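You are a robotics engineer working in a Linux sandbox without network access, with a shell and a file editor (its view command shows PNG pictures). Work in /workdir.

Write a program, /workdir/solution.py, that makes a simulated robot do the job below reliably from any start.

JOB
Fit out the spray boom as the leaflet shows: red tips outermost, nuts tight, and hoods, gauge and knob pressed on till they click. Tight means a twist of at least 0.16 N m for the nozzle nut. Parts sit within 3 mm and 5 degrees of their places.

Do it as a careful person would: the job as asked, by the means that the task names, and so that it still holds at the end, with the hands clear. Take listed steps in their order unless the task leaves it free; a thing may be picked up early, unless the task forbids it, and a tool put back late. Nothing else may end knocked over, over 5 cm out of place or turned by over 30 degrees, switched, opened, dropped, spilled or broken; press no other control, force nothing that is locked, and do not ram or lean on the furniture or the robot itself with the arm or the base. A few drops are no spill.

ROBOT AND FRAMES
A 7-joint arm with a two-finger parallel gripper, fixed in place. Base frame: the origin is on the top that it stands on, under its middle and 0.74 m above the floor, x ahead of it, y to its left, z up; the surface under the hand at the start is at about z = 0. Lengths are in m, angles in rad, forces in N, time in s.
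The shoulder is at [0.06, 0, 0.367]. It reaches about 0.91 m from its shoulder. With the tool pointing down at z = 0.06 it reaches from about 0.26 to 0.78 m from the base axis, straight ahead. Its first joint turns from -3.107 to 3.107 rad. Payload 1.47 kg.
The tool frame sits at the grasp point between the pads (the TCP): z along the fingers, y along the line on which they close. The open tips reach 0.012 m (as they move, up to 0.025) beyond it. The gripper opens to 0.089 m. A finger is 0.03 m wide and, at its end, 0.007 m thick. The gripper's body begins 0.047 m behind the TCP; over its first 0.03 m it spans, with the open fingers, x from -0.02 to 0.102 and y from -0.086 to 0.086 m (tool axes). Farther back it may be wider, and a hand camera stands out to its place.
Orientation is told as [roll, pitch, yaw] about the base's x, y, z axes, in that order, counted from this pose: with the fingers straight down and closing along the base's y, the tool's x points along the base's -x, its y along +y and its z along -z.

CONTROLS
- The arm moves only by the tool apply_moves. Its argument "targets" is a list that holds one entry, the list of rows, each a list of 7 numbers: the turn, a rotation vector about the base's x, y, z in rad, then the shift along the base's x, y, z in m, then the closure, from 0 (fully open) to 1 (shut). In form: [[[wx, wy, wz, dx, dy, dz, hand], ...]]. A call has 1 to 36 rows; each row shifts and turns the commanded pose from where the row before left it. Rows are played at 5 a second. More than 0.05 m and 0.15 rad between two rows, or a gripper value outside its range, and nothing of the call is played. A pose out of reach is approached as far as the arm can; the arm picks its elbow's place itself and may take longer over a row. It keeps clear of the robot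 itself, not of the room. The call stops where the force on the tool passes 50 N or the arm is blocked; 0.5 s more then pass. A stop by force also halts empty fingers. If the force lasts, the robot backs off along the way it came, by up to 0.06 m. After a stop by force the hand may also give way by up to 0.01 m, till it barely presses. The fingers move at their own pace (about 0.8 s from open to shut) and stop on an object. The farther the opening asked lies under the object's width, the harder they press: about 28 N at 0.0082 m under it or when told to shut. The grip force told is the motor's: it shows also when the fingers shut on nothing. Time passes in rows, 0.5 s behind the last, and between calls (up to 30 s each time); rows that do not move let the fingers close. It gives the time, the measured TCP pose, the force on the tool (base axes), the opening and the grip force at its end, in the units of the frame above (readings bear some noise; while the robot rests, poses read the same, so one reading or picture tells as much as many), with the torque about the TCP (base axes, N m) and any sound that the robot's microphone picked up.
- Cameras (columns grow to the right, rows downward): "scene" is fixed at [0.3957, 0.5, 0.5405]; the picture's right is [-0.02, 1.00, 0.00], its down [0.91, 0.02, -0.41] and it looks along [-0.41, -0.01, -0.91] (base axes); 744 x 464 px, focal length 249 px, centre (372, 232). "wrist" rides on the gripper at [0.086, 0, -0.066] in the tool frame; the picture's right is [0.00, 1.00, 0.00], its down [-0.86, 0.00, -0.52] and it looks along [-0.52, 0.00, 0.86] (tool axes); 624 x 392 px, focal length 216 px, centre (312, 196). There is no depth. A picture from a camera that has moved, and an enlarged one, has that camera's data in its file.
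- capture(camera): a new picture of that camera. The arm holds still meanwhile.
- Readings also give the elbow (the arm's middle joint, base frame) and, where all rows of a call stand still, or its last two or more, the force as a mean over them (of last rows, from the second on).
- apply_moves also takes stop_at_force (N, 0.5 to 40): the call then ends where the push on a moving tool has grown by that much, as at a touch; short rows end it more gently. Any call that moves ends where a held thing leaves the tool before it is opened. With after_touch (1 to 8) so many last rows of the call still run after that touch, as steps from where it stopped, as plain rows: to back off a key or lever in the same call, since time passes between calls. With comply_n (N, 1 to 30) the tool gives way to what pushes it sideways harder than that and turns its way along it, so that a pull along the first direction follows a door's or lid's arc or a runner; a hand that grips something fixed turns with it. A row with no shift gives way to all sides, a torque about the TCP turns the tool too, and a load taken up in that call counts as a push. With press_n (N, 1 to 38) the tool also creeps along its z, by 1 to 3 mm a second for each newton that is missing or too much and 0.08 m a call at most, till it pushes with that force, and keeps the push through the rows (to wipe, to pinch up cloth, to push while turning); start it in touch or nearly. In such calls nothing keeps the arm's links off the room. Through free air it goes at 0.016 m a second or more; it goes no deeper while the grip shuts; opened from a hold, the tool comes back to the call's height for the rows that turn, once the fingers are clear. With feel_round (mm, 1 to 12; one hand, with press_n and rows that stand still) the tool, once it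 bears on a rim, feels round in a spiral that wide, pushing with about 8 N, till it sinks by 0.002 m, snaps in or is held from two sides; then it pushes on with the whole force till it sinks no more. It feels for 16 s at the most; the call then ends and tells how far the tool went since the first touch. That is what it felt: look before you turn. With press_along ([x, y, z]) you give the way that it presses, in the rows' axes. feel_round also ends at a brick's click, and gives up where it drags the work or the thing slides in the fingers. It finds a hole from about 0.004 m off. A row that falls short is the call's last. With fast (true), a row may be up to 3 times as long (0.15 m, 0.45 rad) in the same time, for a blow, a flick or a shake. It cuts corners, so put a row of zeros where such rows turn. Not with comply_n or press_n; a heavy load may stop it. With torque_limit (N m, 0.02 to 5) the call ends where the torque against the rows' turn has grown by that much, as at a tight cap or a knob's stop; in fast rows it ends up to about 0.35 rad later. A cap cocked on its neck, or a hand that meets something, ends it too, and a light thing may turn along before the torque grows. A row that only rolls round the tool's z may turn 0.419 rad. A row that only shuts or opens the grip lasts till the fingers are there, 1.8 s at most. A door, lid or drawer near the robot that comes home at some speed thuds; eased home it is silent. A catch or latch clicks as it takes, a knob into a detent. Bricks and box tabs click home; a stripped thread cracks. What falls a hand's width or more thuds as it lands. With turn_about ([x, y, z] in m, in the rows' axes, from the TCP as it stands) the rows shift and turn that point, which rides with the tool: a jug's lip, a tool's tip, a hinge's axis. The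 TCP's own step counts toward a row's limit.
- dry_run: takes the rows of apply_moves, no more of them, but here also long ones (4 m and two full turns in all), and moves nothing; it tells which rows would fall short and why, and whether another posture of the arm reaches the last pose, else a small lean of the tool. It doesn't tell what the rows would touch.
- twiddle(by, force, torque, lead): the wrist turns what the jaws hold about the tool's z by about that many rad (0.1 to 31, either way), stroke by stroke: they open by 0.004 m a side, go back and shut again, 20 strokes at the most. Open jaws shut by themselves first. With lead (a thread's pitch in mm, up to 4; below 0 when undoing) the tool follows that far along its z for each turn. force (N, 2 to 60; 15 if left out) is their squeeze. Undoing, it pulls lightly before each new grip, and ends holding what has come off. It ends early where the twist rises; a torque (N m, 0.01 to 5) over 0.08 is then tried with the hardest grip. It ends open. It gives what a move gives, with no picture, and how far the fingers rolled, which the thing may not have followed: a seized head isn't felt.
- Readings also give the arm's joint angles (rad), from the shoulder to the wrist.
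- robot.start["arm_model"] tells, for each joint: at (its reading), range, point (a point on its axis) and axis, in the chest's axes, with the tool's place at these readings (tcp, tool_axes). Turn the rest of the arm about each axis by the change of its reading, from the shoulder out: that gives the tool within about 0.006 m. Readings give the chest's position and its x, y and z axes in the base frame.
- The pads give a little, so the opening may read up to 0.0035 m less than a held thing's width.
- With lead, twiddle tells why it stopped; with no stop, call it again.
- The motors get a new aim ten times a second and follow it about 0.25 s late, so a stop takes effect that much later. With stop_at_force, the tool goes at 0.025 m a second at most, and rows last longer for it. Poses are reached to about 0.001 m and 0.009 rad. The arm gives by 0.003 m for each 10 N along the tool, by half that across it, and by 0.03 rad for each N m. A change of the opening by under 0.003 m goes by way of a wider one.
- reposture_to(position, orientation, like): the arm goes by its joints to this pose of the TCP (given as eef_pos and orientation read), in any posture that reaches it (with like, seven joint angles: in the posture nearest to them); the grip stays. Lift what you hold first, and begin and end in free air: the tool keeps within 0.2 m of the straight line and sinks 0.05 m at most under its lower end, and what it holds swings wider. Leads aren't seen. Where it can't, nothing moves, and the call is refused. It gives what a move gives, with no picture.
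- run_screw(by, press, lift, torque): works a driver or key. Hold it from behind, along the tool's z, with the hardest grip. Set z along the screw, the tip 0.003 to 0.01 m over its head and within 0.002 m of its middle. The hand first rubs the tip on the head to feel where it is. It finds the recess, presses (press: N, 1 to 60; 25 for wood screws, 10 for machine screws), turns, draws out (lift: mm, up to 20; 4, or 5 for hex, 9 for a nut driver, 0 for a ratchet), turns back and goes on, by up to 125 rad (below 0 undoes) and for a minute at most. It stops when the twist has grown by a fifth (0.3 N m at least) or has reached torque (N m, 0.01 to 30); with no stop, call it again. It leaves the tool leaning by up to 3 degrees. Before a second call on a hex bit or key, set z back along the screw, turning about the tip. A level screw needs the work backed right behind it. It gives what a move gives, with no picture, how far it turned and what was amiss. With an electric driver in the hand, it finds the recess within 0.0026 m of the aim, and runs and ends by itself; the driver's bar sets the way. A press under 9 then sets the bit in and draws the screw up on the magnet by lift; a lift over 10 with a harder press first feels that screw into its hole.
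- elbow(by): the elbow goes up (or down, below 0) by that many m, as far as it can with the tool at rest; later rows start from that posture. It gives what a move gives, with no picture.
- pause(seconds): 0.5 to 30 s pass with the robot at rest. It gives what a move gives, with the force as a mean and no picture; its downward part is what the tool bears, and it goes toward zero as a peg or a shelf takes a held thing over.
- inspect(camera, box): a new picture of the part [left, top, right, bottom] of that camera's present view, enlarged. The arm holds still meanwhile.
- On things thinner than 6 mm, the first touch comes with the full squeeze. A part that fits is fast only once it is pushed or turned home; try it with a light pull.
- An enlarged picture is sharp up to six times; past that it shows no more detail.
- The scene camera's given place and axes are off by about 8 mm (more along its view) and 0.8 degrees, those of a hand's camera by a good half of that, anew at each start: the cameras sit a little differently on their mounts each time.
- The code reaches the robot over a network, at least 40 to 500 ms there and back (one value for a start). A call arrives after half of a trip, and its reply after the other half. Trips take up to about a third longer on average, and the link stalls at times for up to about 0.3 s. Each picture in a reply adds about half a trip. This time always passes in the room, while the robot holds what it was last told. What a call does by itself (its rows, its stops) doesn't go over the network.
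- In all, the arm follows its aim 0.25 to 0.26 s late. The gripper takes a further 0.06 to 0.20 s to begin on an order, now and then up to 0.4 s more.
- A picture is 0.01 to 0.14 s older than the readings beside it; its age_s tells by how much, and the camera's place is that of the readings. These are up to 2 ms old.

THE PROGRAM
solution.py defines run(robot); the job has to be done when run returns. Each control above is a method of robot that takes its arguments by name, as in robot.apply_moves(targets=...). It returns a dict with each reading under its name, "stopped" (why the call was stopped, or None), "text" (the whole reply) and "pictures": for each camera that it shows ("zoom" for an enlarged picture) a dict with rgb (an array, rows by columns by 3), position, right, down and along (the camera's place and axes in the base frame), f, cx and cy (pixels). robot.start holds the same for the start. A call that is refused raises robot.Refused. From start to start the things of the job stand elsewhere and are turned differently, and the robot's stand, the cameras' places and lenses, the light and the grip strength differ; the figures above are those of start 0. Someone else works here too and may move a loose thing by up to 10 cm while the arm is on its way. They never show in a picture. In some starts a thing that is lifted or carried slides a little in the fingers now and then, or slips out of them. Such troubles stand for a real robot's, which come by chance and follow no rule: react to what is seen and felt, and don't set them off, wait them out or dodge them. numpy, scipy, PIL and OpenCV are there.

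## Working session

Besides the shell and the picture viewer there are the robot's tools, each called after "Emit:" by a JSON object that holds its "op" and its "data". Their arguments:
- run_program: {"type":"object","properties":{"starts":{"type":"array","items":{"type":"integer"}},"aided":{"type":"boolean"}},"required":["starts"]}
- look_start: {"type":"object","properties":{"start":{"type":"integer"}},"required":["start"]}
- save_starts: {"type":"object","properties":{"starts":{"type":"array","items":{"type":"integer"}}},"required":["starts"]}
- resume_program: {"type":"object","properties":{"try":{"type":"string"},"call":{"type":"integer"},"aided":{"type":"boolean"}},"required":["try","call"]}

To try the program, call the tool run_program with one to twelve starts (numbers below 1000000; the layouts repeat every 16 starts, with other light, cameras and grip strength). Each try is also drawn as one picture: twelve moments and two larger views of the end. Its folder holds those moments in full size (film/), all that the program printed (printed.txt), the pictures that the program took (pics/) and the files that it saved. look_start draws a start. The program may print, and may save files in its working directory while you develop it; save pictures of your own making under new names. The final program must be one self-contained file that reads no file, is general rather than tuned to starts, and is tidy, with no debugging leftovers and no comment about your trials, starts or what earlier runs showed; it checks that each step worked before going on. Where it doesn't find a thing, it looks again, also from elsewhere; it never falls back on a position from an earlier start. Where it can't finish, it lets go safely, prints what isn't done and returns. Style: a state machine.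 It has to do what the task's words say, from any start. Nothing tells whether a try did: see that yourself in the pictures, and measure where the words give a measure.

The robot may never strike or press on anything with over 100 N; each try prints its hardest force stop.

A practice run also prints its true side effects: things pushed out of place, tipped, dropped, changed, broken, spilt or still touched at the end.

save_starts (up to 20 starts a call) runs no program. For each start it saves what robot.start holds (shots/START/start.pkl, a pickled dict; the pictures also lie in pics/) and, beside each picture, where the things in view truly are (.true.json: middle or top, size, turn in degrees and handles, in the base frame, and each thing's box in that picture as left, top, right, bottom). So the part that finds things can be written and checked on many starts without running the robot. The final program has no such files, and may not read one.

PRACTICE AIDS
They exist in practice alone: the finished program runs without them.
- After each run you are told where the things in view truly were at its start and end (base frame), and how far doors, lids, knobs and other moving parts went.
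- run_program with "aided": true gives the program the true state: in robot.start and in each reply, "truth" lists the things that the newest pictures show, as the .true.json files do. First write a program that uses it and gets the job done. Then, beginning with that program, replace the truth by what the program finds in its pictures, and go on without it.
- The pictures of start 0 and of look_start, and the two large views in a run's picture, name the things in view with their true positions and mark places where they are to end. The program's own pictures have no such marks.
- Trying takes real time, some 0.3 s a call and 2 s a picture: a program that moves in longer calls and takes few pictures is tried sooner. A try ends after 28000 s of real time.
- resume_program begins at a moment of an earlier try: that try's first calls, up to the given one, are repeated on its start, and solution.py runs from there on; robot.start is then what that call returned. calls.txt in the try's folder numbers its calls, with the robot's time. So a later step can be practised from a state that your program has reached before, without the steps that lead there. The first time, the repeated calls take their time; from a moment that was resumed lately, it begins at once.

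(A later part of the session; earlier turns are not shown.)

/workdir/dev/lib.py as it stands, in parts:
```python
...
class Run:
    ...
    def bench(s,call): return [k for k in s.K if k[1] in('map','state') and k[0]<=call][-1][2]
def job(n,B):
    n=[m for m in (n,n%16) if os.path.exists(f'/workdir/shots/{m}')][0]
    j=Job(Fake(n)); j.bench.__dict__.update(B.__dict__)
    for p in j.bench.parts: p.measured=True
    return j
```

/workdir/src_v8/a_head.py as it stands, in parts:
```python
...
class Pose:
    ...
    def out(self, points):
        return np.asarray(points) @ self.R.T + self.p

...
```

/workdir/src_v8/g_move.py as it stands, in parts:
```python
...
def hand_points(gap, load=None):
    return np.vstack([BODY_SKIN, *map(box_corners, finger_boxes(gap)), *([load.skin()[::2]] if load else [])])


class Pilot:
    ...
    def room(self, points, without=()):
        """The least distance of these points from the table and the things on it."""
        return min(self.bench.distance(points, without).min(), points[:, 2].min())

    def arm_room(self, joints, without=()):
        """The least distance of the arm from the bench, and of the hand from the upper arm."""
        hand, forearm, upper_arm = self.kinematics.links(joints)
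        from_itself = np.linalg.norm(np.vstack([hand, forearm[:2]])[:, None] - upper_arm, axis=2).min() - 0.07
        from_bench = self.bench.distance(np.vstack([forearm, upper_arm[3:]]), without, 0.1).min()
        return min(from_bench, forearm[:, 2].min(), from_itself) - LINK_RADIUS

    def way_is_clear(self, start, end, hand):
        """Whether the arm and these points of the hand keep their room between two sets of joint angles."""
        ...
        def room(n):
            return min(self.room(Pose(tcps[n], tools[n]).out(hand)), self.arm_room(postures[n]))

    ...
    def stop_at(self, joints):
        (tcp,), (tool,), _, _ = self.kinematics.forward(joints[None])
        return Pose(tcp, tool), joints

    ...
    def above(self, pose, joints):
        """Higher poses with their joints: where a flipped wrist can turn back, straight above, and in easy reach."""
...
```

View /workdir/runs/035_start3017/film.png

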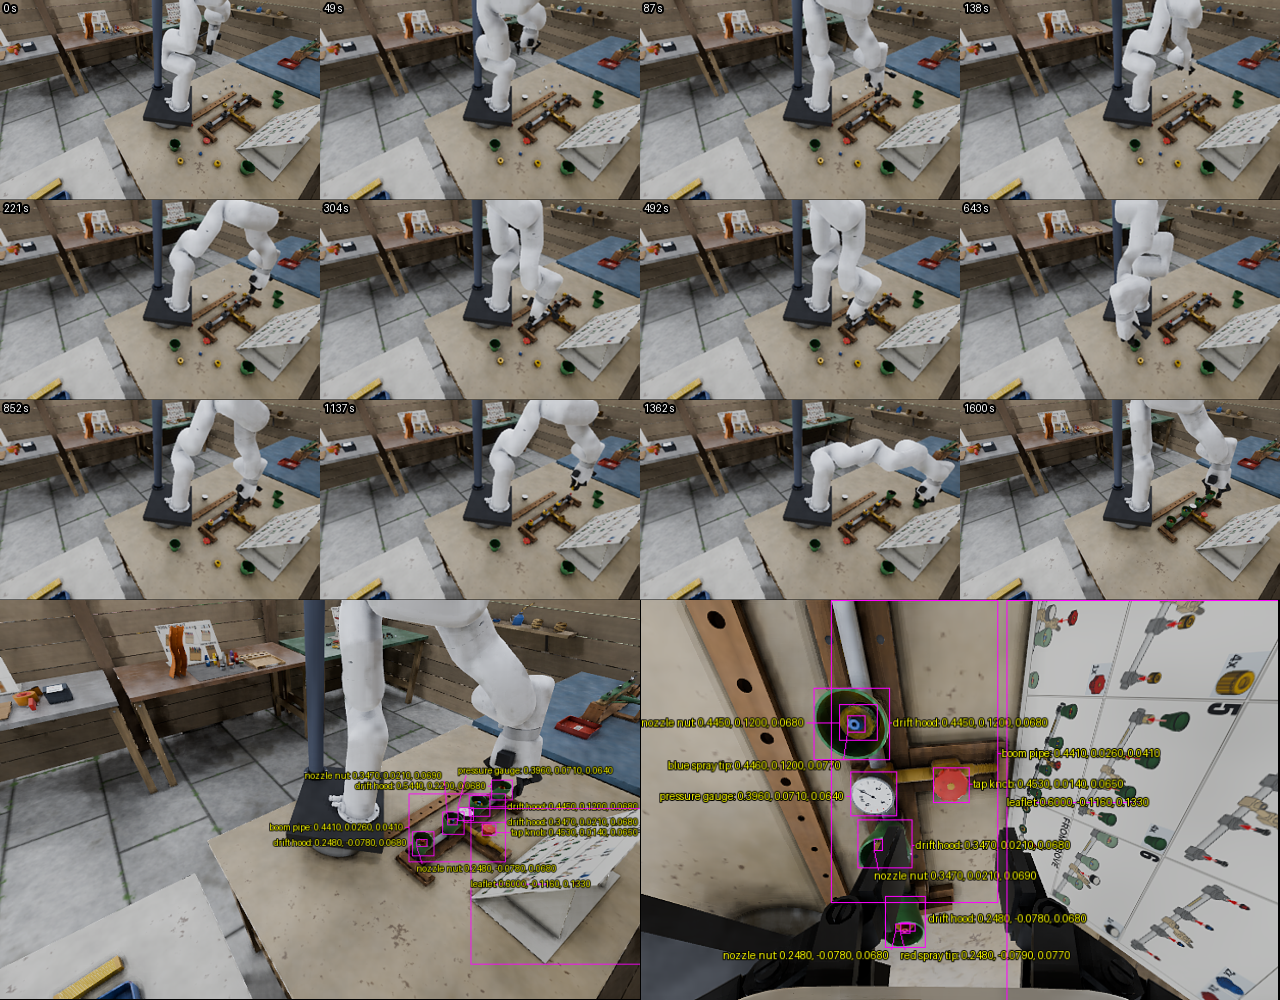

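```bash
cd /workdir; head -c 900 runs/035_start3017/calls.txt; echo; cat runs/035_start3017/printed.txt; ls runs/035_start3017/pics | wc -l; ls runs/035_start3017/pics | tail -14; cat src/g_move.py
```

```text
1 1.2 s apply_moves
2 4.6 s reposture_to
3 6.3 s reposture_to
4 7.1 s apply_moves
5 7.3 s capture
6 12.2 s reposture_to
7 13.1 s apply_moves
8 13.2 s capture
9 16.0 s reposture_to
10 16.9 s apply_moves
11 17.0 s capture
12 18.7 s reposture_to
13 20.5 s reposture_to
14 22.0 s reposture_to
15 23.4 s reposture_to
16 24.3 s apply_moves
17 24.4 s capture
18 26.0 s reposture_to
19 27.3 s reposture_to
20 30.0 s reposture_to
21 31.6 s apply_moves
22 31.7 s capture
23 35.0 s reposture_to
24 35.8 s apply_moves
25 35.9 s capture
26 37.9 s reposture_to
27 38.7 s apply_moves
28 38.8 s capture
29 42.6 s reposture_to
30 43.4 s apply_moves
31 43.6 s capture
32 46.2 s reposture_to
33 47.0 s apply_moves
34 47.2 s capture
35 49.2 s reposture_to
36 50.7 s reposture_to
37 51.5 s apply_moves
38 51.6 s capture
39 53.4 s reposture_to
40 54.2 s apply_moves
41 54.3 s capture
42 55.9 s reposture_to
43 58.2 s repos
carry: the arm did not get there (stopped in row 2: the arm was blocked (arm near the robot's body); the commanded pose is now the measured one)
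The boom is fitted out.
334
943_zoom.json
943_zoom.png
946_zoom.json
946_zoom.png
949_zoom.json
949_zoom.png
952_zoom.json
952_zoom.png
957_zoom.json
957_zoom.png
961_zoom.json
961_zoom.png
964_zoom.json
964_zoom.png


# ---------------------------------------------------------------- planning the arm's way

LINK_RADIUS = 0.05
AWKWARDNESS = np.array([0, 0, 0.6, 0, 0.4, 0, 0.1])     # for each joint, of one rad out of its middle
EASY_POSTURE = (-0.4, 0, 2.1, 0, 1, 0)                  # from the second joint on
FOLDED = 3.0                                            # the elbow's angle beyond which the arm is cramped
BODY_SKIN = np.vstack([box_skin(box, 0.035) for box in HAND_BODY])


def hand_points(gap, load=None):
    return np.vstack([BODY_SKIN, *map(box_corners, finger_boxes(gap)), *([load.skin()[::2]] if load else [])])


class Pilot:
    """Takes the hand from place to place, clear of what stands on the bench."""

    def __init__(self, arm, eye, bench, kinematics):
        self.arm, self.eye, self.bench, self.kinematics = arm, eye, bench, kinematics

    def room(self, points, without=()):
        """The least distance of these points from the table and the things on it."""
        return min(self.bench.distance(points, without).min(), points[:, 2].min())

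    def arm_room(self, joints, without=()):
        """The least distance of the arm from the bench, and of the hand from the upper arm."""
        hand, forearm, upper_arm = self.kinematics.links(joints)
        from_itself = np.linalg.norm(np.vstack([hand, forearm[:2]])[:, None] - upper_arm, axis=2).min() - 0.07
        from_bench = self.bench.distance(np.vstack([forearm, upper_arm[3:]]), without, 0.1).min()
        return min(from_bench, forearm[:, 2].min(), from_itself) - LINK_RADIUS

    def way_is_clear(self, start, end, hand):
        """Whether the arm and these points of the hand keep their room between two sets of joint angles."""
        postures = np.linspace(start, end, 3 + int(abs(end - start) @ [14, 14, 8, 10, 5, 5, 2]))
        tcps, tools, _, _ = self.kinematics.forward(postures)

        def room(n):
            return min(self.room(Pose(tcps[n], tools[n]).out(hand)), self.arm_room(postures[n]))

        first, last = room(0), room(-1)
        needed = min(0.022, 0.7 * first, 0.7 * last, first - MM)
        return last > needed and all(room(n) > needed for n in range(1, len(postures) - 1))

    def swing(self, goal, joints, start):
        """Go to a pose by the joints, in pieces so straight that the robot has no cause to choose a way of its own.

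        A piece that is refused is halved, and in the end gone straight.
        """
        halfway, turns = self.stop_at((start + joints) / 2), abs(joints - start)
        bulge = halfway[0].p - (self.stop_at(start)[0].p + goal.p) / 2
        if turns[:6].max() < 1.2 and np.linalg.norm(bulge * [1, 1, 3]) < 0.09 and self.arm.swing(goal, joints):
            return
        if turns.max() < 0.3:
            self.arm.line(goal, step=0.03)
        else:
            self.swing(*halfway, start)
            self.swing(goal, joints, halfway[1])

    def stop_at(self, joints):
        (tcp,), (tool,), _, _ = self.kinematics.forward(joints[None])
        return Pose(tcp, tool), joints

    def hub(self, pose):
        """A high and easy pose with its joints, on the same side of the shoulder as the given one."""
        x, y, _ = pose.p - self.kinematics.points[0]
        return self.stop_at(np.r_[np.clip(np.arctan2(y, x), -2.3, 2.3), EASY_POSTURE])

    def above(self, pose, joints):
        """Higher poses with their joints: where a flipped wrist can turn back, straight above, and in easy reach."""
        foot = self.kinematics.points[0] * [1, 1, 0]
        offset = pose.p * [1, 1, 0] - foot
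        upright = Rot.align_vectors([-UP], [pose.R[:, 2]])[0].as_matrix() @ pose.R
        poses = [pose.shifted(shift) for shift in (0.04 * UP, 0.1 * UP, 0.02 * unit(offset) - 0.06 * pose.R[:, 2])]
        for height, nearest, farthest in ((0.18, 0.22, 0.7), (0.25, 0.3, 0.6), (0.32, 0.36, 0.42), (0.45, 0.45, 0.52)):
            place = foot + np.clip(np.linalg.norm(offset), nearest, farthest) * unit(offset) + max(height, pose.p[2]) * UP
            poses.append(Pose(place, pose.R if height < 0.3 else upright))
        postures, usable = self.kinematics.onward(poses, joints)
        raised = [self.stop_at(q * [1, 0, 1, 1, 1, 1, 1]) for q in postures[usable][-2:] if abs(q[4]) > 2]
        return [*raised, *compress(zip(poses, postures), usable), self.hub(pose)]

    def route(self, start, end, hand):
        """The shortest clear chain of poses with their joints from one to another, by way of higher ones."""
        if self.way_is_clear(start[1], end[1], hand):
            return [end]
        stops = [start, end, *self.above(*start), *self.above(*end)]
        postures = np.array([joints for _, joints in stops])
        apart = abs(postures[:, None] - postures).max(2) + 0.3
        frontier, reached = [(apart[0, n] + apart[n, 1], apart[0, n], [0, n]) for n in range(2, len(stops))], {0}
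        frontier.sort()
        while frontier:
            _, length, chain = heappop(frontier)
            before, last = chain[-2:]
            if last not in reached and self.way_is_clear(postures[before], postures[last], hand):
                if last == 1:
                    return [stops[n] for n in chain[1:]]
                reached.add(last)
                for n in range(len(stops)):
                    heappush(frontier, (length + apart[last, n] + apart[n, 1] * (n != 1), length + apart[last, n], [*chain, n]))
        return []

    def can_leave(self, pose, joints, gap):
        """Whether there is a clear way from a pose up into free air."""
        return any(self.route((pose, joints), high, hand_points(gap)) for high in self.above(pose, joints)[-2:])

    def route_to(self, goal, joints, load=None):
        return self.route((self.arm.pose, self.arm.joints), (goal, joints), hand_points(self.arm.gap, load))

    def travel(self, route):
        if not route:
            raise Unable("no clear way for the arm")
        for stop in route:
            self.swing(*stop, self.arm.joints)
        self.arm.line(route[-1][0])

    def point_camera(self, place, target, roll=None):
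        """Bring the camera to a place, looking at the target; roll is the last joint's preferred angle."""
        along = unit(target - place)
        axes = np.stack([*across(along), along], 1)
        poses = [self.eye.tool_for(Pose(place, axes @ turn(UP, spin) @ turn([1, 0, 0], nod)))
                 for spin in np.radians(np.arange(0, 360, 20)) for nod in (0, -0.3)]

        def cost(option):
            joints = option[1]
            awkward = abs(joints) @ AWKWARDNESS + 10 * max(0, joints[3] - FOLDED)
            if roll is None:
                return awkward + 0.4 * abs(joints - self.arm.joints).max() + 0.4 * abs(joints[6])
            return awkward + 3 * abs(joints[6] - roll)

        hand = hand_points(self.arm.gap)
        usable = ((pose, joints) for pose, joints in sorted(self.kinematics.postures(poses), key=cost)
                  if min(self.room(pose.out(hand)), self.arm_room(joints)) > 0.025)
        for pose, joints in islice(usable, 2):
            if route := self.route_to(pose, joints):
                self.travel(route)
                return True
        return False

    def watch(self, part, distance, slants, unlike=()):
        """Bring the camera to where it sees a part well, from another side than the given places."""
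        skin = part.skin()[::3] + 2 * MM * UP
        camera = self.arm.pose.out(self.eye.mount.p)
        options = []
        for rank, slant in enumerate(slants):
            for bearing in np.radians(np.arange(0, 360, 30 if slant else 360)):
                way = np.cos(slant) * UP + np.sin(slant) * level(bearing)
                place = part.middle + distance * way
                hidden = self.bench.hides(place, skin, [part]).mean()
                if hidden < 0.9 and all(angle_between(way, unit(other - part.middle)) > 0.5 for other in unlike):
                    options.append((rank + 8 * hidden + np.linalg.norm(place - camera), place))
        return any(self.point_camera(place, part.middle) for _, place in sorted(options, key=lambda option: option[0]))
```

```bash
cd /workdir; awk '{$1="";$2="";$3=""; print}' runs/035_start3017/calls.txt | sort | uniq -c; for s in runs/035_*; do echo -n "$(grep -c -i refus $s/calls.txt) "; done; echo; grep -n -i refus runs/035_start3017/calls.txt | cut -d: -f2 | awk '{printf "%s(%s) ", $1, $2}'
```

```text
    470    apply_moves
     50    capture
     54    dry_run
    115    inspect
    200    reposture_to
      8    twiddle
0 0 0 0 0 0 0 0 0 0 0 0 
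```

```bash
cd /workdir; export OMP_NUM_THREADS=1 OPENBLAS_NUM_THREADS=1; cp solution.py dev/clean_v8.py; dev/mk.sh; cat dev/lg.sh; cat src/i_plan.py
```

```text
smoke ok
#!/bin/bash
# lg.sh run from to [exclude-regex]
awk -v a=$2 -v b=$3 '{n=substr($1,2)+0} n>=a&&n<=b' /workdir/runs/$1/log.txt | grep -Ev "${4:-^$}" | sed -E 's/^\[([0-9]+) [0-9]+\]/\1/; s/ +/ /g' | cut -c1-${W:-170}


# ---------------------------------------------------------------- planning grips

HOVER = 0.05
SLANTS = np.radians(np.arange(-174, 181, 6))
ASKEW = np.radians(12)      # a part that is only pushed in finds its seat at this tilt
LEAN_COST = 1.2


@dataclass
class Hold:
    """A way to have a part between the fingers."""
    part: Part          # in the tool frame
    width: float
    cost: float = 0.0
    askew: float = 0.0  # the tilt at which the part is to go into its seat
    slack: float = 0.0  # by how much the part may be narrower, as it turns between the closing fingers

    def squared(self):
        """The hold to go by at the goal."""
        kind, axis = self.part.kind, turn([0, 1, 0], self.askew) @ self.part.axis
        middle = self.part.at(0) + (kind.height / 2 - kind.radius * abs(self.askew)) * axis
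        return Hold(Part(kind, middle, axis), self.width)


@dataclass
class Stance:
    """Where the hand takes or leaves a part, and how far it is open there."""
    pose: Pose
    opening: float
    way: list           # the shifts by which the hand leaves
    joints: np.ndarray  # at the end of that way
    cost: float


@dataclass
class Plan:
    part: Part
    goal: Part
    hold: Hold
    pick: Stance


def slanted(slant):
    """A held part's axis in the tool frame."""
    return np.array([np.sin(slant), 0, -np.cos(slant)])


@cache
def holds(kind, band, slant):
    """The sound holds on one of a kind's bands with its axis at this slant to the fingers, the best first."""
    if band is None:
        return rough_holds(kind, slant)
    low, high, width = kind.bands[band]
    axis, end = slanted(slant), finger_reach(width)
    contact = np.linspace(low, high, 19)[:, None] * axis
    rings = np.vstack([np.linspace(*section.reshape(2, 2), 8) for section in kind.sections])
    flanges = ring_points(np.zeros(3), axis, rings, 90).reshape(-1, 3)
    flanges = flanges[flanges[:, 1] > width / 2 + 0.4 * MM]

    def inset(points):
        return np.minimum(PAD_HALF_WIDTH - abs(points[:, 0]), end - points[:, 2])

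    found = []
    for aside in (0, 6, -6, 11, -11, 14, -14):
        sound = []
        for depth in np.arange(-4, 14, 0.5):
            foot = np.array([aside * MM, 0, end - depth * MM]) - contact.mean(0)
            gripped = np.clip(inset(foot + contact) / (0.1 * width), 0, 1).mean() * (high - low)
            if gripped > MM + 0.08 * width and (inset(foot + flanges) < -1.2 * MM).all():
                cost = 2 * max(0, 1 - gripped / min(high - low, 0.012)) + 0.04 * abs(aside) + 0.01 * depth
                sound.append(Hold(Part(kind, foot + kind.height / 2 * axis, axis), width, cost))
        if sound:
            best = np.argmin([hold.cost for hold in sound])
            found += [sound[n] for n in sorted({0, best // 2, best})]
    return sorted(found, key=lambda hold: hold.cost)


def rough_holds(kind, slant):
    """Holds round a part's middle, whichever way it lies. They only serve to get it out of a tight spot."""
    width = max(kind.height, 2 * kind.radius) + 0.2 * kind.span
    return [Hold(Part(kind, np.array([aside * MM, 0, finger_reach(width) - depth * kind.radius]), slanted(slant)),
                 width, 1 + 0.08 * abs(aside) - depth, slack=0.45 * width)
            for aside in (0, 6, -6, 11, -11) for depth in (0.6, 0.35)]


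@cache
def hand_skins(gap):
    """Points on the hand, from the finger ends back, each lot with the room that it needs and the room that is ample."""
    fingers = finger_boxes(gap)
    return [(np.vstack([box_skin(box, pitch * MM) for box in solid]), least * MM, ample * MM)
            for solid, pitch, least, ample in ((fingers[:2], 4, 1.4, 6), (fingers[2:], 8, 1, 10), (HAND_BODY, 12, 2.5, 16))]


def tools_round(part, held):
    """All the tool's axes, at small steps, that bring a held part's axis onto a given part's."""
    spins = Rot.from_rotvec(np.outer(np.radians(np.arange(0, 360, 4.5)), UP)).as_matrix()
    return np.stack([*across(part.axis), part.axis], 1) @ spins @ np.stack([*across(held.axis), held.axis])


class Planner:
    """Chooses how to hold a part, so that it can be both taken where it is and left where it is to go."""

    def __init__(self, pilot):
        self.pilot, self.bench, self.kinematics = pilot, pilot.bench, pilot.kinematics
        self.failed = []    # tool poses at which something went wrong

    def way_out(self, axes, part):
        """The shifts that leave a part: as steeply up as open fingers can, and from the table then back along the hand."""
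        steep = unit(UP - axes[2, 1] * axes[:, 1])
        if part.seat:
            top = max(thing.top for thing in self.bench.stack(part.seat) if thing is not part)
            return [(top - part.at(0)[2] + 0.022 + 0.7 * part.kind.radius) * steep]
        return [HOVER * steep] if axes[2, 2] < -0.99 else [0.3 * HOVER * steep, -0.7 * HOVER * axes[:, 2]]

    def postures(self, part, held):
        """The tool's axes at which the arm reaches a part, each with the joints there and above and the cost."""
        options = self.kinematics.postures([Pose(part.middle - R @ held.middle, R) for R in tools_round(part, held)
                                            if R[2, 2] < 0.05 and abs(R[2, 1]) < 0.6])
        if not options:
            return []
        poses, low = zip(*options)
        high, usable = self.kinematics.onward([pose.shifted(sum(self.way_out(pose.R, part))) for pose in poses], low)
        usable &= abs(high - low).max(1) < 1
        costs = np.abs(low) @ AWKWARDNESS + [self.pose_cost(pose) for pose in poses]
        return [(poses[n].R, (low[n], high[n]), costs[n]) for n in np.argsort(costs) if usable[n]]

    def pose_cost(self, pose):
        """What speaks against a pose: a leaning hand, fingers at unequal heights, the camera close to the arm's foot."""
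        lean = angle_between(pose.R[:, 2], -UP)
        from_foot = np.hypot(*(pose.out(self.pilot.eye.mount.p) - self.kinematics.points[0])[:2])
        return LEAN_COST * lean + 1 - np.cos(lean) + 2 * abs(pose.R[2, 1]) + 8 * max(0, 0.22 - from_foot)

    def spare_room(self, pose, gap, without):
        """How much room the hand has: 0 where it has the least that it needs, 1 where it has ample."""
        skins = [(pose.out(skin), least, ample) for skin, least, ample in hand_skins(round(gap, 3))]
        spare = min(1, *((skin[:, 2].min() - least) / (0.6 * ample - least) for skin, least, ample in skins))
        for skin, least, ample in skins:
            if spare > 0:
                spare = min(spare, (self.bench.distance(skin, without, 0.02).min() - least) / (ample - least))
        return spare

    def stance(self, part, hold, postures=None):
        """The best stance for having a part, held in this way, at its pose; None if there is none."""
        best = None
        for R, joints, cost in self.postures(part, hold.part) if postures is None else postures:
            if best and cost > best.cost:
                break
            pose = Pose(part.middle - R @ hold.part.middle, R)
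            cost += 1.5 * sum(np.linalg.norm(pose.p - other.p) < 0.04 and np.trace(R.T @ other.R) > 2.8
                              for other in self.failed)
            options = []
            for play, risk in ((0.012, 0), (0.006, 0.5)):
                spare = self.spare_room(pose, hold.width + play, [part])
                if spare > 0:
                    options.append((risk + (1 - spare) + 1.5 * (1 - spare) ** 4, hold.width + play))
                if spare == 1:
                    break
            if not options or min(self.pilot.arm_room(q, [part]) for q in joints) < 0.008:
                continue
            risk, opening = min(options)
            way = self.way_out(R, part)
            above = pose.shifted(sum(way))
            cost += risk + self.bench.hides(above.out(self.pilot.eye.mount.p), part.skin()[::4] + 2 * MM * UP,
                                            [part, *self.bench.stack(part.seat or "")]).mean()
            if ((best is None or cost < best.cost) and self.spare_room(pose, hold.width, [part]) > 0
                    and all(self.spare_room(pose.shifted(shift), opening, [part]) > 0 for shift in (way[0] / 2, way[0], sum(way)))
                    and self.pilot.can_leave(above, joints[1], opening)):
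                best = Stance(pose, opening, way, joints[1], cost)
        return best

    def resting_places(self, part):
        """Poses on open table at which a part can be left: upright, or else lying with its top toward the robot."""
        bench, foot = self.bench, self.kinematics.points[0] * [1, 1, 0]
        spots = bench.boom.out(table_grid((0, 0), 0.6, 0.03, 0).reshape(-1, 3))
        spots = spots[(box_distance(bench.boom.into(spots), TABLE) < -0.07)
                      & (abs(np.linalg.norm(spots - foot, axis=1) - 0.5) < 0.17)]
        for tilt in dict.fromkeys((0, part.kind.tilts[0], np.pi / 2)):
            options = []
            for swerve in (-1.2, -0.6, 0.6, 1.2) if tilt else (0,):
                ways = unit(foot - spots) @ turn(UP, swerve)
                room = np.min([bench.distance(spots + along * np.sin(tilt) * ways + 0.01 * UP, [part], 0.1)
                               for along in (0, 0.06, 0.12, 0.18)], 0)
                merit = room - 0.03 * np.linalg.norm(spots - part.middle, axis=1)
                options += [(merit[n], spots[n], ways[n]) for n in np.flatnonzero(room > part.kind.span + 0.015)]
            options.sort(key=lambda option: -option[0])
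            for _, spot, way in options[:20:5]:
                yield Part(part.kind, spot + part.kind.resting_height(tilt) * UP, np.cos(tilt) * UP + np.sin(tilt) * way)

    def plans(self, part, goals, rough=False):
        """The best plan for each of the goals that a part can be got to."""
        kind = part.kind
        taken = Part(kind, part.middle) if rough else part

        @cache
        def picks(band, slant):
            options = holds(kind, band, slant)
            postures = options and self.postures(taken, options[0].part)
            return [(hold, cache(partial(self.stance, part, hold, postures))) for hold in options if postures]

        for goal in goals:
            bands = [None] if rough else [0] if goal.seat else range(len(kind.bands))
            askews = [0, ASKEW] if goal.seat and kind.fitting == "push" else [0]
            ways = [(LEAN_COST * (abs(abs(slant) - taken.tilt) + abs(abs(slant) - askew - goal.tilt)), slant, band, askew)
                    for slant, band, askew in product(SLANTS, bands, askews) if abs(slant) >= askew]
            best, least = None, np.inf
            for leaning, slant, band, askew in sorted(ways, key=lambda way: way[0]):
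                postures = None
                for hold, pick in picks(band, slant) if leaning + 0.3 < least else ():
                    hold = replace(hold, cost=hold.cost + 6 * askew, askew=np.sign(slant) * askew)
                    if leaning + hold.cost + 0.3 > least or not pick():
                        continue
                    postures = self.postures(goal, hold.squared().part) if postures is None else postures
                    place = self.stance(goal, hold.squared(), postures)
                    if place and (cost := hold.cost + pick().cost + place.cost) < least:
                        best, least = Plan(part, goal, hold, pick()), cost
            DEBUG("plan", kind.name, least)
            if best:
                yield best

    def possible_without(self, absent, part, goals):
        everything = self.bench.parts
        self.bench.parts = [thing for thing in everything if thing not in absent]
        possible = any(self.plans(part, goals))
        self.bench.parts = everything
        return possible

    def leads_on(self, plan, goals):
        """Whether the part could be taken on from where a plan leaves it to one of the goals."""
        return self.possible_without([plan.part], plan.goal, goals)

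    def in_the_way(self, part, goals):
        """The loose part, if any, that has to be moved first: nearer ones are left out till there is a plan."""
        others = sorted(self.bench.loose(), key=lambda other: np.linalg.norm(other.middle - part.middle))[1:5]
        if not others or not self.possible_without(others, part, goals):
            return []
        return [next(other for n, other in enumerate(others, 1) if self.possible_without(others[:n], part, goals))]
```

Emit:
{"op": "run_program", "data": {"starts": [3017]}}

```text
start 3017: the program ran to its end; ended at 1584 s after 911 calls; force stops 0; side effects: none; picture: runs/036_start3017/film.png
truly, at the start (base frame, m): gauze strainer middle [0.42, 0.471, 0.013], turned 169.0 degrees; gauze strainer middle [0.422, 0.359, 0.013], turned -154.0 degrees; blue spray tip middle [0.475, 0.396, 0.01], turned -6.0 degrees; gauze strainer middle [0.539, 0.414, 0.013], turned -80.0 degrees; blue spray tip middle [0.195, -0.248, 0.01], turned -178.0 degrees; gauze strainer middle [0.366, 0.292, 0.013], turned -104.0 degrees; nozzle nut middle [0.548, 0.297, 0.011], turned 47.0 degrees; drift hood middle [0.774, 0.312, 0.025], turned 13.0 degrees; nozzle nut middle [0.379, 0.149, 0.011], turned 13.0 degrees; drift hood middle [0.737, 0.208, 0.025], turned -150.0 degrees; nozzle nut middle [0.095, -0.307, 0.011], turned 31.0 degrees; drift hood middle [0.4, -0.299, 0.025], turned -103.0 degrees; nozzle nut middle [0.274, -0.289, 0.011], turned 98.0 degrees; drift hood middle [0.059, -0.236, 0.025], turned -51.0 degrees; pressure gauge middle [0.242, 0.196, 0.018], turned -97.0 degrees; tap knob middle [0.23, -0.17, 0.01], turned 109.0 degrees
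truly, at the end (base frame, m): blue spray tip middle [0.445, 0.12, 0.077], turned 174.0 degrees; red spray tip middle [0.247, -0.078, 0.077], turned -50.0 degrees; drift hood middle [0.544, 0.219, 0.068], turned 10.0 degrees; nozzle nut middle [0.445, 0.12, 0.069], turned 90.0 degrees; drift hood middle [0.445, 0.12, 0.068], turned -149.0 degrees; nozzle nut middle [0.346, 0.021, 0.069], turned 121.0 degrees; drift hood middle [0.247, -0.078, 0.068], turned 5.0 degrees; nozzle nut middle [0.247, -0.078, 0.069], turned 133.0 degrees; drift hood middle [0.346, 0.021, 0.068], turned 45.0 degrees; pressure gauge middle [0.396, 0.071, 0.064], turned -134.0 degrees; tap knob middle [0.452, 0.014, 0.065], turned -122.0 degrees; boom pipe middle [0.44, 0.026, 0.041], turned -135.0 degrees; leaflet middle [0.6, -0.116, 0.133], turned -137.0 degrees
pick: the part is not between the fingers
[386] forget blue tip [0.475 0.397 0.01 ]
[849] nudges gauge 2
The boom is fitted out.
```

```bash
cd /workdir; awk 'NR>1 && $1!=p+1 {print "gap", p, $1, $2} {p=$1}' runs/035_start3017/calls.txt; tail -2 runs/035_start3017/calls.txt; grep -n "refused" runs/036_start3017/log.txt | cut -c1-330 | head -20; grep -c refused runs/036_start3017/log.txt
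```

```text
896 1598.2 s inspect
897 1599.8 s apply_moves
183:[310 440] refused [-0.709  0.274  0.661  2.834  2.466 -0.368 -2.759] [-1.5823  0.      1.5747  2.8913  2.3002 -0.6637 -2.5592] it found no way there; nothing moved
184:[311 440] refused [-0.709  0.274  0.661  2.834  2.466 -0.368 -2.759] [-1.1457  0.137   1.1179  2.8626  2.3831 -0.5158 -2.6591] it found no way there; nothing moved
185:[313 442] refused [-0.939  0.216  0.899  2.845  2.414 -0.45  -2.702] [-1.1457  0.137   1.1179  2.8626  2.3831 -0.5158 -2.6591] it found no way there; nothing moved
186:[315 443] refused [-0.972  0.101  0.916  2.847  2.457 -0.494 -2.763] [-1.5823  0.      1.5747  2.8913  2.3002 -0.6637 -2.5592] it found no way there; nothing moved
187:[316 443] refused [-0.972  0.101  0.916  2.847  2.457 -0.494 -2.763] [-1.364   0.0685  1.3463  2.877   2.3417 -0.5898 -2.6091] it found no way there; nothing moved
188:[318 444] refused [-0.935  0.028  0.913  2.871  2.395 -0.562 -2.669] [-1.5823  0.      1.5747  2.8913  2.3002 -0.6637 -2.5592] it found no way there; nothing moved
189:[320 446] refused [-0.918  0.     0.911  2.885  2.311 -0.668 -2.571] [-0.6563 -0.13    0.4555  2.9173  1.1552 -0.0033 -1.2862] it found no way there; nothing moved
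190:[322 448] refused [-0.733 -0.07   0.63   2.908  1.721 -0.333 -1.913] [-0.6563 -0.13    0.4555  2.9173  1.1552 -0.0033 -1.2862] it found no way there; nothing moved
191:[325 450] refused [-0.627 -0.134  0.417  2.925  1.1   -0.003 -1.243] [-0.3945 -0.26    0.      2.9495 -0.0005  0.6614 -0.0014] it found no way there; nothing moved
9
```

```bash
cd /workdir; W=210 dev/lg.sh 036_start3017 285 335; grep -c refused runs/03[03]_*/log.txt | tr '\n' ' ' | sed 's/runs\///g; s/\/log.txt//g'
```

```text
288 proud 0.0849 [0.9, -0.3, 1.4]
289 > apply_moves stopped in row 3: the held thing left the tool; the commanded pose is now the measured one None
290 == accept
290 == choose
290 STEP red tip ['nozzle 1'] 1
290 == examine
290 == plan
290 plan red tip 4.7288
290 PLAN red tip -> nozzle 1 tilt 0->0 slant -12 foot [-8.5 0. 9.5] hc 1.06 lean 12 play 12 cost 3.39
290 == approach
297 fit red tip 1 [ 0.1504 -0.0666 0.01 ] 0.7776 
298 == pick
306 pick miss [-0.3314 -1.0967 0.7088]
307 gap 0.0114 0.012 [-0.4314 0.2033 0.8088]
309 == carry
310 refused [-0.709 0.274 0.661 2.834 2.466 -0.368 -2.759] [-1.5823 0. 1.5747 2.8913 2.3002 -0.6637 -2.5592] it found no way there; nothing moved
311 refused [-0.709 0.274 0.661 2.834 2.466 -0.368 -2.759] [-1.1457 0.137 1.1179 2.8626 2.3831 -0.5158 -2.6591] it found no way there; nothing moved
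313 refused [-0.939 0.216 0.899 2.845 2.414 -0.45 -2.702] [-1.1457 0.137 1.1179 2.8626 2.3831 -0.5158 -2.6591] it found no way there; nothing moved
315 refused [-0.972 0.101 0.916 2.847 2.457 -0.494 -2.763] [-1.5823 0. 1.5747 2.8913 2.3002 -0.6637 -2.5592] it found no way there; nothing moved
316 refused [-0.972 0.101 0.916 2.847 2.457 -0.494 -2.763] [-1.364 0.0685 1.3463 2.877 2.3417 -0.5898 -2.6091] it found no way there; nothing moved
318 refused [-0.935 0.028 0.913 2.871 2.395 -0.562 -2.669] [-1.5823 0. 1.5747 2.8913 2.3002 -0.6637 -2.5592] it found no way there; nothing moved
320 refused [-0.918 0. 0.911 2.885 2.311 -0.668 -2.571] [-0.6563 -0.13 0.4555 2.9173 1.1552 -0.0033 -1.2862] it found no way there; nothing moved
322 refused [-0.733 -0.07 0.63 2.908 1.721 -0.333 -1.913] [-0.6563 -0.13 0.4555 2.9173 1.1552 -0.0033 -1.2862] it found no way there; nothing moved
325 refused [-0.627 -0.134 0.417 2.925 1.1 -0.003 -1.243] [-0.3945 -0.26 0. 2.9495 -0.0005 0.6614 -0.0014] it found no way there; nothing moved
329 == align
330 in hand [-0.3208 -0.1233 -0.0533] 0.7596 
330 == insert
331 foot 0.079 0.0792 [-1.4546 0.5377] [-0.1, -1.2, -0.2]
332 foot 0.075 0.0755 [-0.2546 -0.1623] [-0.7, -0.3, 0.7]
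333 foot 0.0685 0.0682 [-0.2546 -0.3623] [-0.5, 0.6, 0.3]
334 foot 0.0647 0.0672 [-0.0546 -0.7623] [0.3, -0.3, 0.3]
334 == release
030_start1010:0 030_start2000:1 030_start2001:0 030_start2003:0 030_start2004:0 030_start2005:0 030_start2006:0 030_start2007:6 030_start2012:7 030_start2013:0 030_start2014:0 030_start2015:0 033_start2032:0 033_start2033:0 033_start2035:6 033_start2037:0 033_start2038:0 033_start2039:0 033_start2044:0 033_start2045:0 033_start2047:0 033_start2050:0 033_start2052:0 033_start2055:0 
```

```bash
cd /workdir; for r in 030_start2000 030_start2007 030_start2012 033_start2035; do echo $r; grep refused runs/$r/log.txt | sed -E 's/ +/ /g; s/; nothing moved//' | cut -c1-170; done; grep -c refused runs/03[14]_*/log.txt | tr '\n' ' ' | sed 's/runs\///g; s/\/log.txt//g'; sed -n 1,60p dev/t56.py
```

```text
030_start2000
[605 1164] refused [-0.609 0.478 -0.024 2.215 0.009 0.976 -0.014] [-0.0825 0.804 -0.1854 1.949 -0.4853 1.3144 2.7911] it found no way there
030_start2007
[251 300] refused [-1.161 -0.099 -0.028 2.786 0.67 0.707 -0.316] [-1.2726 -0.2226 0.1998 3.0982 0.7667 -0.3045 -0.2895] it found no way there
[253 302] refused [-1.143 -0.161 0.003 2.944 0.696 0.195 -0.295] [-1.2726 -0.2226 0.1998 3.0982 0.7667 -0.3045 -0.2895] it found no way there
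[255 303] refused [-1.229 -0.199 0.096 3.033 0.627 -0.056 -0.211] [-1.2726 -0.2226 0.1998 3.0982 0.7667 -0.3045 -0.2895] it found no way there
[406 503] refused [-1.721 -0.264 -0.117 2.976 0.459 0.494 -2.07 ] [-2.1333 -0.2549 -0.0491 3.0805 0.998 0.7074 -1.2614] it found no way there
[408 505] refused [-1.862 -0.262 -0.166 3.032 0.703 0.588 -1.651] [-2.1333 -0.2549 -0.0491 3.0805 0.998 0.7074 -1.2614] it found no way there
[410 506] refused [-1.967 -0.257 -0.14 3.054 0.841 0.644 -1.454] [-2.1333 -0.2549 -0.0491 3.0805 0.998 0.7074 -1.2614] it found no way there
030_start2012
[262 378] refused [ 0.103 -0.365 -0.068 3.089 0.564 0.379 -1.702] [-0.4475 -0.143 -0.0239 3.0788 1.2451 0.719 -1.7422] it found no way there
[263 378] refused [ 0.103 -0.365 -0.068 3.089 0.564 0.379 -1.702] [-0.1723 -0.254 -0.0459 3.0839 0.9046 0.549 -1.7221] it found no way there
[264 378] refused [ 0.103 -0.365 -0.068 3.089 0.564 0.379 -1.702] [-0.0346 -0.3095 -0.057 3.0865 0.7343 0.464 -1.7121] it found no way there
[266 382] refused [ 0.056 -0.328 -0.175 3.098 0.654 0.445 -1.66 ] [-0.1723 -0.254 -0.0459 3.0839 0.9046 0.549 -1.7221] it found no way there
[268 384] refused [ 0.328 -0.328 -0.656 3.121 0.581 0.431 -1.511] [-0.4475 -0.143 -0.0239 3.0788 1.2451 0.719 -1.7422] it found no way there
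[269 384] refused [ 0.328 -0.328 -0.656 3.121 0.581 0.431 -1.511] [-0.3099 -0.1985 -0.0349 3.0814 1.0748 0.634 -1.7322] it found no way there
[271 387] refused [ 0.518 -0.393 -1.061 3.143 0.527 0.4 -1.377] [-0.4475 -0.143 -0.0239 3.0788 1.2451 0.719 -1.7422] it found no way there
033_start2035
[292 388] refused [-0.934 0.321 0.73 2.801 2.36 -0.414 -2.744] [-1.6426 0. 1.4565 2.8348 2.3 -0.6626 -2.6795] it found no way there
[294 389] refused [-1.285 0.159 1.082 2.813 2.34 -0.539 -2.728] [-1.6426 0. 1.4565 2.8348 2.3 -0.6626 -2.6795] it found no way there
[296 390] refused [-1.412 0.07 1.218 2.822 2.327 -0.595 -2.716] [-1.6426 0. 1.4565 2.8348 2.3 -0.6626 -2.6795] it found no way there
[298 392] refused [-1.391 0.012 1.208 2.836 2.281 -0.667 -2.658] [-0.9303 -0.0416 0.604 2.8129 1.1407 -0.0052 -1.3283] it found no way there
[300 393] refused [-1.374 -0.024 1.121 2.831 1.698 -0.326 -1.977] [-0.9303 -0.0416 0.604 2.8129 1.1407 -0.0052 -1.3283] it found no way there
[303 397] refused [-0.984 -0.045 0.656 2.812 1.145 0.002 -1.335] [-0.4697 -0.0952 -0. 2.7897 0.0004 0.6565 0.0014] it found no way there
031_start2008:0 031_start2009:9 031_start2010:0 031_start2011:0 031_start2018:0 031_start2020:0 031_start2023:4 031_start2024:0 031_start2025:9 031_start2026:0 031_start2027:0 031_start2030:0 034_start2065:1 034_start2069:0 034_start2070:0 034_start2072:1 034_start2075:0 034_start2079:0 from lib import *
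import lib,io,contextlib
lib.DEBUG=lambda *a:None
new=Kinematics.within_limits
def old(self,q):
    margin = np.array([0.4, 0.1, 0.1, 0.06, 0.1, 0.1, 0.15])
    stretched, elbow_at_mast = q[:, 3] < 0.62, (q[:, 0] < -0.9) & (q[:, 1] < -0.57)
    return ((q > self.low + margin) & (q < self.high - margin)).all(1) & ~stretched & ~elbow_at_mast
for d in sorted(glob.glob('runs/03[01]_*'))[int(sys.argv[1]):16:2]:
    r=Run(d); n=int(d.split('start')[1]); res=[]
    for i,p in enumerate(r.B.parts):
        if p.seat or np.hypot(p.middle[0]-.06,p.middle[1])>.28: continue
        o=[]
        for f in (old,new):
            Kinematics.within_limits=f
            j=job(n,r.B); cams=[]
            def travel(route): j.arm.pose,j.arm.joints=route[-1]
            j.pilot.travel=travel
            for sl in ((0,.3,.55,.8),(.6,.8,.4)):
                if j.pilot.watch(p,.21,sl,cams): cams.append(j.arm.pose.out(j.eye.mount.p))
            j.kind=p.kind
            seats=[j.seated(p.kind,s,max(p.kind.home,p.kind.rim-.012)) for s in LEAFLET[p.kind]]
            pl=next(j.planner.plans(p,seats),None)
            o.append(f"{len(cams)}:{pl.pick.cost+pl.hold.cost:.1f}" if pl else f'{len(cams)}:-')
        res.append(p.kind.name[0]+(o[0] if o[0]==o[1] else '>'.join(o)))
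    print(n%16,*res,flush=True)
```

```bash
cd /workdir; export OMP_NUM_THREADS=1 OPENBLAS_NUM_THREADS=1; cat dev/lib.py; cat > dev/t61.py <<'E'
from lib import *
import lib
lib.DEBUG=lambda *a:None
np.set_printoptions(precision=3,suppress=True,linewidth=150)
r=Run('runs/036_start3017'); j=job(3017,r.B); P=j.pilot
j.bench.parts=[p for p in j.bench.parts if np.linalg.norm(p.middle-[.15,-.067,.01])>.01]
q0=np.array([-0.709,0.274,0.661,2.834,2.466,-0.368,-2.759]); q1=np.array([-0.3945,-0.26,0.,2.9495,-0.0005,0.6614,-0.0014])
s,e=P.stop_at(q0),P.stop_at(q1)
hand=hand_points(0.012)
stops=[s,e,*P.above(*s),*P.above(*e)]
for n,(p,q) in enumerate(stops):
    print(n,p.p,p.R[:,2],q,''.join('x' if P.way_is_clear(q,o[1],hand) else '.' for o in stops), round(P.room(p.out(hand)),3), round(P.arm_room(q),3))
E
PYTHONPATH=dev python dev/t61.py
```

```text
import sys,glob,json,pickle,os,time
sys.path.insert(0,'/workdir/dev')
from pio import load,save
_src=sorted(glob.glob('/workdir/src/*.py'))
for _f in [_src[0],'/workdir/dev/dbg.py']+_src[1:]:
    exec(compile(open(_f).read(),_f,'exec'),globals())
def start(n): return pickle.load(open(f'/workdir/shots/{n}/start.pkl','rb'))
def yaw_of(f): return np.arctan2(f.R[1,0],f.R[0,0])
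NAMES={'gauze strainer':STRAINER,'red spray tip':RED_TIP,'blue spray tip':BLUE_TIP,'nozzle nut':NUT,'drift hood':HOOD,'pressure gauge':GAUGE}
def truth(n):
    out=[]
    for d in os.listdir('/workdir/shots'):
        if int(d)%16!=n%16: continue
        for f in glob.glob(f'/workdir/shots/{d}/pics/*.true.json'):
            for t in json.load(open(f))['things']:
                k=NAMES.get(t['name'],KNOB if 'knob' in t['name'] else None)
                if k and not any(p.kind is k and np.linalg.norm(p.middle-t['centre'])<.004 for p in out):
                    p=Part(k,np.array(t['centre'])); p.t=t; out.append(p)
    return out
class Fake:
    Refused=KeyError
    def __init__(s,n): s.start=start(n)
_e=Eye(Fake(0),Arm(Fake(0)))
def view(f,me,gap=OPEN_GAP):
    _e.mount_error=me; v=_e.view_of(load(f)); v.gap=gap; return v
def survey(d):
    c=np.load(d+'/cal.npy'); return [view(f,c[:6]) for f in sorted(glob.glob(d+'/pics/*wrist.png'))],Pose.on_table(*c[6:]),c[:6]
SURVEYS={int(x[:-8].split('start')[1]):x[:-8] for x in sorted(glob.glob('/workdir/runs/01[01]_*/cal.npy'))}
def draw(v,parts,size=300,text='',zoom=1.35):
    p=parts[0]; c=v.pixels(p.middle); h=zoom*p.kind.span*v.f/v.camera.into(p.middle)[2]; k=size/2/h
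    im=cv2.warpAffine(v.rgb,np.array([[k,0,size/2-k*c[0]],[0,k,size/2-k*c[1]]]),(size,size),flags=cv2.INTER_CUBIC)
    im=(255*(im/255.)**.75).astype('u1')
    for p,col in zip(parts,[(255,0,255),(0,255,255)]):
        for u in (v.pixels(outline(p,v.camera.p)[0])-c)*k+size/2: cv2.circle(im,tuple((u*16).round().astype(int).tolist()),10,col,-1,cv2.LINE_AA,4)
    cv2.putText(im,text,(2,13),0,.45,(0,0,0),3); cv2.putText(im,text,(2,13),0,.45,(255,255,0)); return im
def sheet(tiles,cols=6,f='v/a.png'):
    tiles=tiles+[tiles[0]*0]*(-len(tiles)%cols); save(f,np.vstack([np.hstack(tiles[i:i+cols]) for i in range(0,len(tiles),cols)]))
def unplain(x):
    if isinstance(x,list): return [unplain(y) for y in x]
    if isinstance(x,dict):
        if 'kind' in x: return Part(globals()[x['kind']],x['middle'],x['axis'],x['seat'])
        if 'R' in x: return Pose(x['p'],x['R'])
        if 'boom' in x:
            b=Bench(); b.boom,b.leaflet,b.parts=unplain(x['boom']),unplain(x['leaflet']),unplain(x['parts']); return b
    return x
def keep(d):
    out=[]
    with open(d+'/keep.pkl','rb') as f:
        while True:
            try: out.append(unplain(list(pickle.load(f))))
            except EOFError: return out
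def pics(d): return [None]+sorted([f for f in glob.glob(d+'/pics/*.png') if '/000_' not in f],key=lambda f:int(os.path.basename(f).split('_')[0]))
def kname(k): return [n for n,v in globals().items() if v is k][0]

def view(f,me,gap=OPEN_GAP):
    p=load(f); c=camera_of(p); return View(p,c,me,_e.tool_for(c),gap)
class Run:
    def __init__(s,d):
        s.d=d; s.K=keep(d); s.P=pics(d); s.pic={k[2]:k for k in s.K if k[1]=='pic'}
        m=[k for k in s.K if k[1]=='map'][0]; s.B,s.me,s.table=m[2:5]
    def view(s,n):
        k=s.pic[n]; v=View(load(s.P[n]),k[3],s.me,k[4],k[5]); t=k[6] or []
        v.truth=t.get('things',[]) if isinstance(t,dict) else t; v.n=n; v.call=k[0]; return v
    def of(s,tag): return [k for k in s.K if k[1]==tag]
    def bench(s,call): return [k for k in s.K if k[1] in('map','state') and k[0]<=call][-1][2]
def job(n,B):
    n=[m for m in (n,n%16) if os.path.exists(f'/workdir/shots/{m}')][0]
    j=Job(Fake(n)); j.bench.__dict__.update(B.__dict__)
    for p in j.bench.parts: p.measured=True
    return jTraceback (most recent call last):
  File "/workdir/dev/t61.py", line 1, in <module>
    from lib import *
  File "/workdir/dev/lib.py", line 3, in <module>
    from pio import load,save
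  File "/workdir/dev/pio.py", line 1, in <module>
    import json,glob,numpy as np,cv2
ModuleNotFoundError: No module named 'cv2'
```

```bash
cd /workdir; export OMP_NUM_THREADS=1 OPENBLAS_NUM_THREADS=1; python dev/t61.py
```

```text
0 [ 0.173 -0.061  0.082] [-0.2   -0.05  -0.979] [-0.709  0.274  0.661  2.834  2.466 -0.368 -2.759] x.x.......... 0.013 0.044
1 [ 0.261 -0.084  0.132] [-0.192  0.079 -0.978] [-0.395 -0.26   0.     2.95  -0.001  0.661 -0.001] .xx.xxxxxxxxx 0.041 0.05
2 [ 0.172 -0.159  0.17 ] [-0.204 -0.458 -0.865] [-1.582  0.     1.575  2.89   2.3   -0.663 -2.558] xxxx.xxxxxxxx 0.036 0.043
3 [ 0.173 -0.061  0.122] [-0.2   -0.05  -0.979] [-1.582  0.435  1.575  2.89   2.3   -0.663 -2.558] ..xx.......xx 0.013 0.038
4 [ 0.463 -0.217  0.5  ] [ 0.376 -0.203 -0.904] [-0.495 -0.4    0.     2.1    0.     1.     0.   ] .x..xxxxxxxxx 0.06 0.05
5 [ 0.261 -0.084  0.172] [-0.192  0.079 -0.978] [-0.394 -0.429  0.     2.921 -0.     0.859 -0.002] .xx.xxxxxxxxx 0.06 0.05
6 [ 0.261 -0.084  0.232] [-0.192  0.079 -0.978] [-0.394 -0.605  0.     2.835 -0.     1.121 -0.002] .xx.xxxxxxxxx 0.06 0.034
7 [ 0.291 -0.096  0.191] [-0.192  0.079 -0.978] [-0.394 -0.356  0.     2.797 -0.     0.91  -0.002] .xx.xxxxxxxxx 0.06 0.05
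8 [ 0.263 -0.084  0.18 ] [-0.192  0.079 -0.978] [-0.394 -0.447  0.     2.906 -0.     0.892 -0.002] .xx.xxxxxxxxx 0.06 0.05
9 [ 0.337 -0.115  0.25 ] [-0.192  0.079 -0.978] [-0.394 -0.305  0.     2.557 -0.     1.1   -0.002] .xx.xxxxxxxxx 0.06 0.05
10 [ 0.392 -0.138  0.32 ] [-0. -0. -1.] [-0.395 -0.362 -0.     2.423  0.     1.08  -0.002] .xx.xxxxxxxxx 0.06 0.05
11 [ 0.475 -0.173  0.45 ] [-0. -0. -1.] [-0.395 -0.095 -0.     1.794  0.     1.443 -0.002] .xxxxxxxxxxxx 0.06 0.05
12 [ 0.483 -0.176  0.5  ] [ 0.395 -0.164 -0.904] [-0.395 -0.4    0.     2.1    0.     1.     0.   ] .xxxxxxxxxxxx 0.06 0.05
```

```bash
cd /workdir; export OMP_NUM_THREADS=1 OPENBLAS_NUM_THREADS=1; cat >> dev/t61.py <<'E'
a=np.array([-0.918,0.,0.911,2.885,2.311,-0.668,-2.571])
for name,(u,v) in {'0-2':(q0,stops[2][1]),'2-1':(a,q1),'2-hub':(a,stops[4][1])}.items():
    print(name)
    for q in np.linspace(u,v,9):
        p,_=P.stop_at(q); print(p.p,p.R[:,2],round(P.room(p.out(hand)),3), round(P.arm_room(q),3))
E
python dev/t61.py | tail -30; awk '$1>=285 && $1<=345 {printf "%s:%s:%s ", $1,$2,substr($4,1,3)}' runs/035_start3017/calls.txt
```

```text
0-2
[ 0.173 -0.061  0.082] [-0.2   -0.05  -0.979] 0.013 0.044
[ 0.177 -0.069  0.091] [-0.187 -0.081 -0.979] 0.017 0.044
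[ 0.18  -0.079  0.101] [-0.177 -0.119 -0.977] 0.021 0.045
[ 0.182 -0.091  0.111] [-0.17  -0.166 -0.971] 0.023 0.046
[ 0.183 -0.104  0.122] [-0.167 -0.218 -0.962] 0.024 0.047
[ 0.182 -0.117  0.134] [-0.169 -0.275 -0.947] 0.025 0.047
[ 0.18  -0.131  0.145] [-0.175 -0.335 -0.926] 0.029 0.046
[ 0.176 -0.145  0.157] [-0.187 -0.396 -0.899] 0.035 0.044
[ 0.172 -0.159  0.17 ] [-0.204 -0.458 -0.865] 0.036 0.043
2-1
[ 0.172 -0.158  0.17 ] [-0.208 -0.456 -0.865] 0.036 0.044
[ 0.233 -0.181  0.161] [ 0.008 -0.455 -0.891] 0.06 0.05
[ 0.288 -0.185  0.157] [ 0.181 -0.384 -0.906] 0.06 0.05
[ 0.33  -0.171  0.154] [ 0.288 -0.263 -0.921] 0.06 0.05
[ 0.354 -0.145  0.15 ] [ 0.318 -0.124 -0.94 ] 0.06 0.05
[ 0.357 -0.117  0.145] [ 0.268  0.004 -0.963] 0.06 0.05
[ 0.34  -0.093  0.139] [ 0.152  0.092 -0.984] 0.06 0.05
[ 0.306 -0.08   0.134] [-0.01   0.121 -0.993] 0.052 0.05
[ 0.261 -0.084  0.132] [-0.192  0.079 -0.978] 0.041 0.05
2-hub
[ 0.172 -0.158  0.17 ] [-0.208 -0.456 -0.865] 0.036 0.044
[ 0.292 -0.183  0.177] [ 0.132 -0.441 -0.888] 0.06 0.05
[ 0.401 -0.189  0.215] [ 0.413 -0.356 -0.839] 0.044 0.05
[ 0.485 -0.179  0.271] [ 0.599 -0.225 -0.769] 0.025 0.05
[ 0.537 -0.162  0.331] [ 0.682 -0.089 -0.726] 0.043 0.05
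[ 0.557 -0.148  0.384] [ 0.68   0.004 -0.733] 0.06 0.05
[ 0.548 -0.149  0.428] [ 0.617  0.02  -0.787] 0.06 0.05
[ 0.516 -0.172  0.464] [ 0.513 -0.055 -0.856] 0.06 0.05
[ 0.463 -0.217  0.5  ] [ 0.376 -0.203 -0.904] 0.06 0.05
285:375.0:dry 286:376.4:app 287:378.8:app 288:380.9:app 289:384.7:app 290:385.7:app 291:387.2:app 292:418.6:app 293:421.5:rep 294:423.8:rep 295:425.3:rep 296:426.1:app 297:426.2:dry 298:426.4:ins 299:426.7:cap 300:429.6:app 301:431.6:app 302:433.1:app 303:434.3:app 304:435.9:app 305:437.6:rep 306:439.1:app 307:440.1:app 308:441.7:app 309:443.8:rep 310:445.2:rep 311:446.4:rep 312:448.2:rep 313:450.0:rep 314:450.9:app 315:451.0:dry 316:453.4:app 317:454.5:app 318:457.6:app 319:458.9:app 320:460.1:app 321:461.8:app 322:463.5:rep 323:464.3:app 324:464.4:cap 325:464.8:ins 326:466.4:rep 327:467.3:app 328:467.4:ins 329:470.8:app 330:471.9:rep 331:472.8:app 332:472.9:dry 333:473.0:ins 334:473.3:cap 335:476.8:app 336:478.2:app 337:480.0:app 338:482.2:rep 339:483.0:app 340:483.2:dry 341:483.3:ins 342:485.4:app 343:486.4:app 344:489.3:app 345:490.7:app 
```

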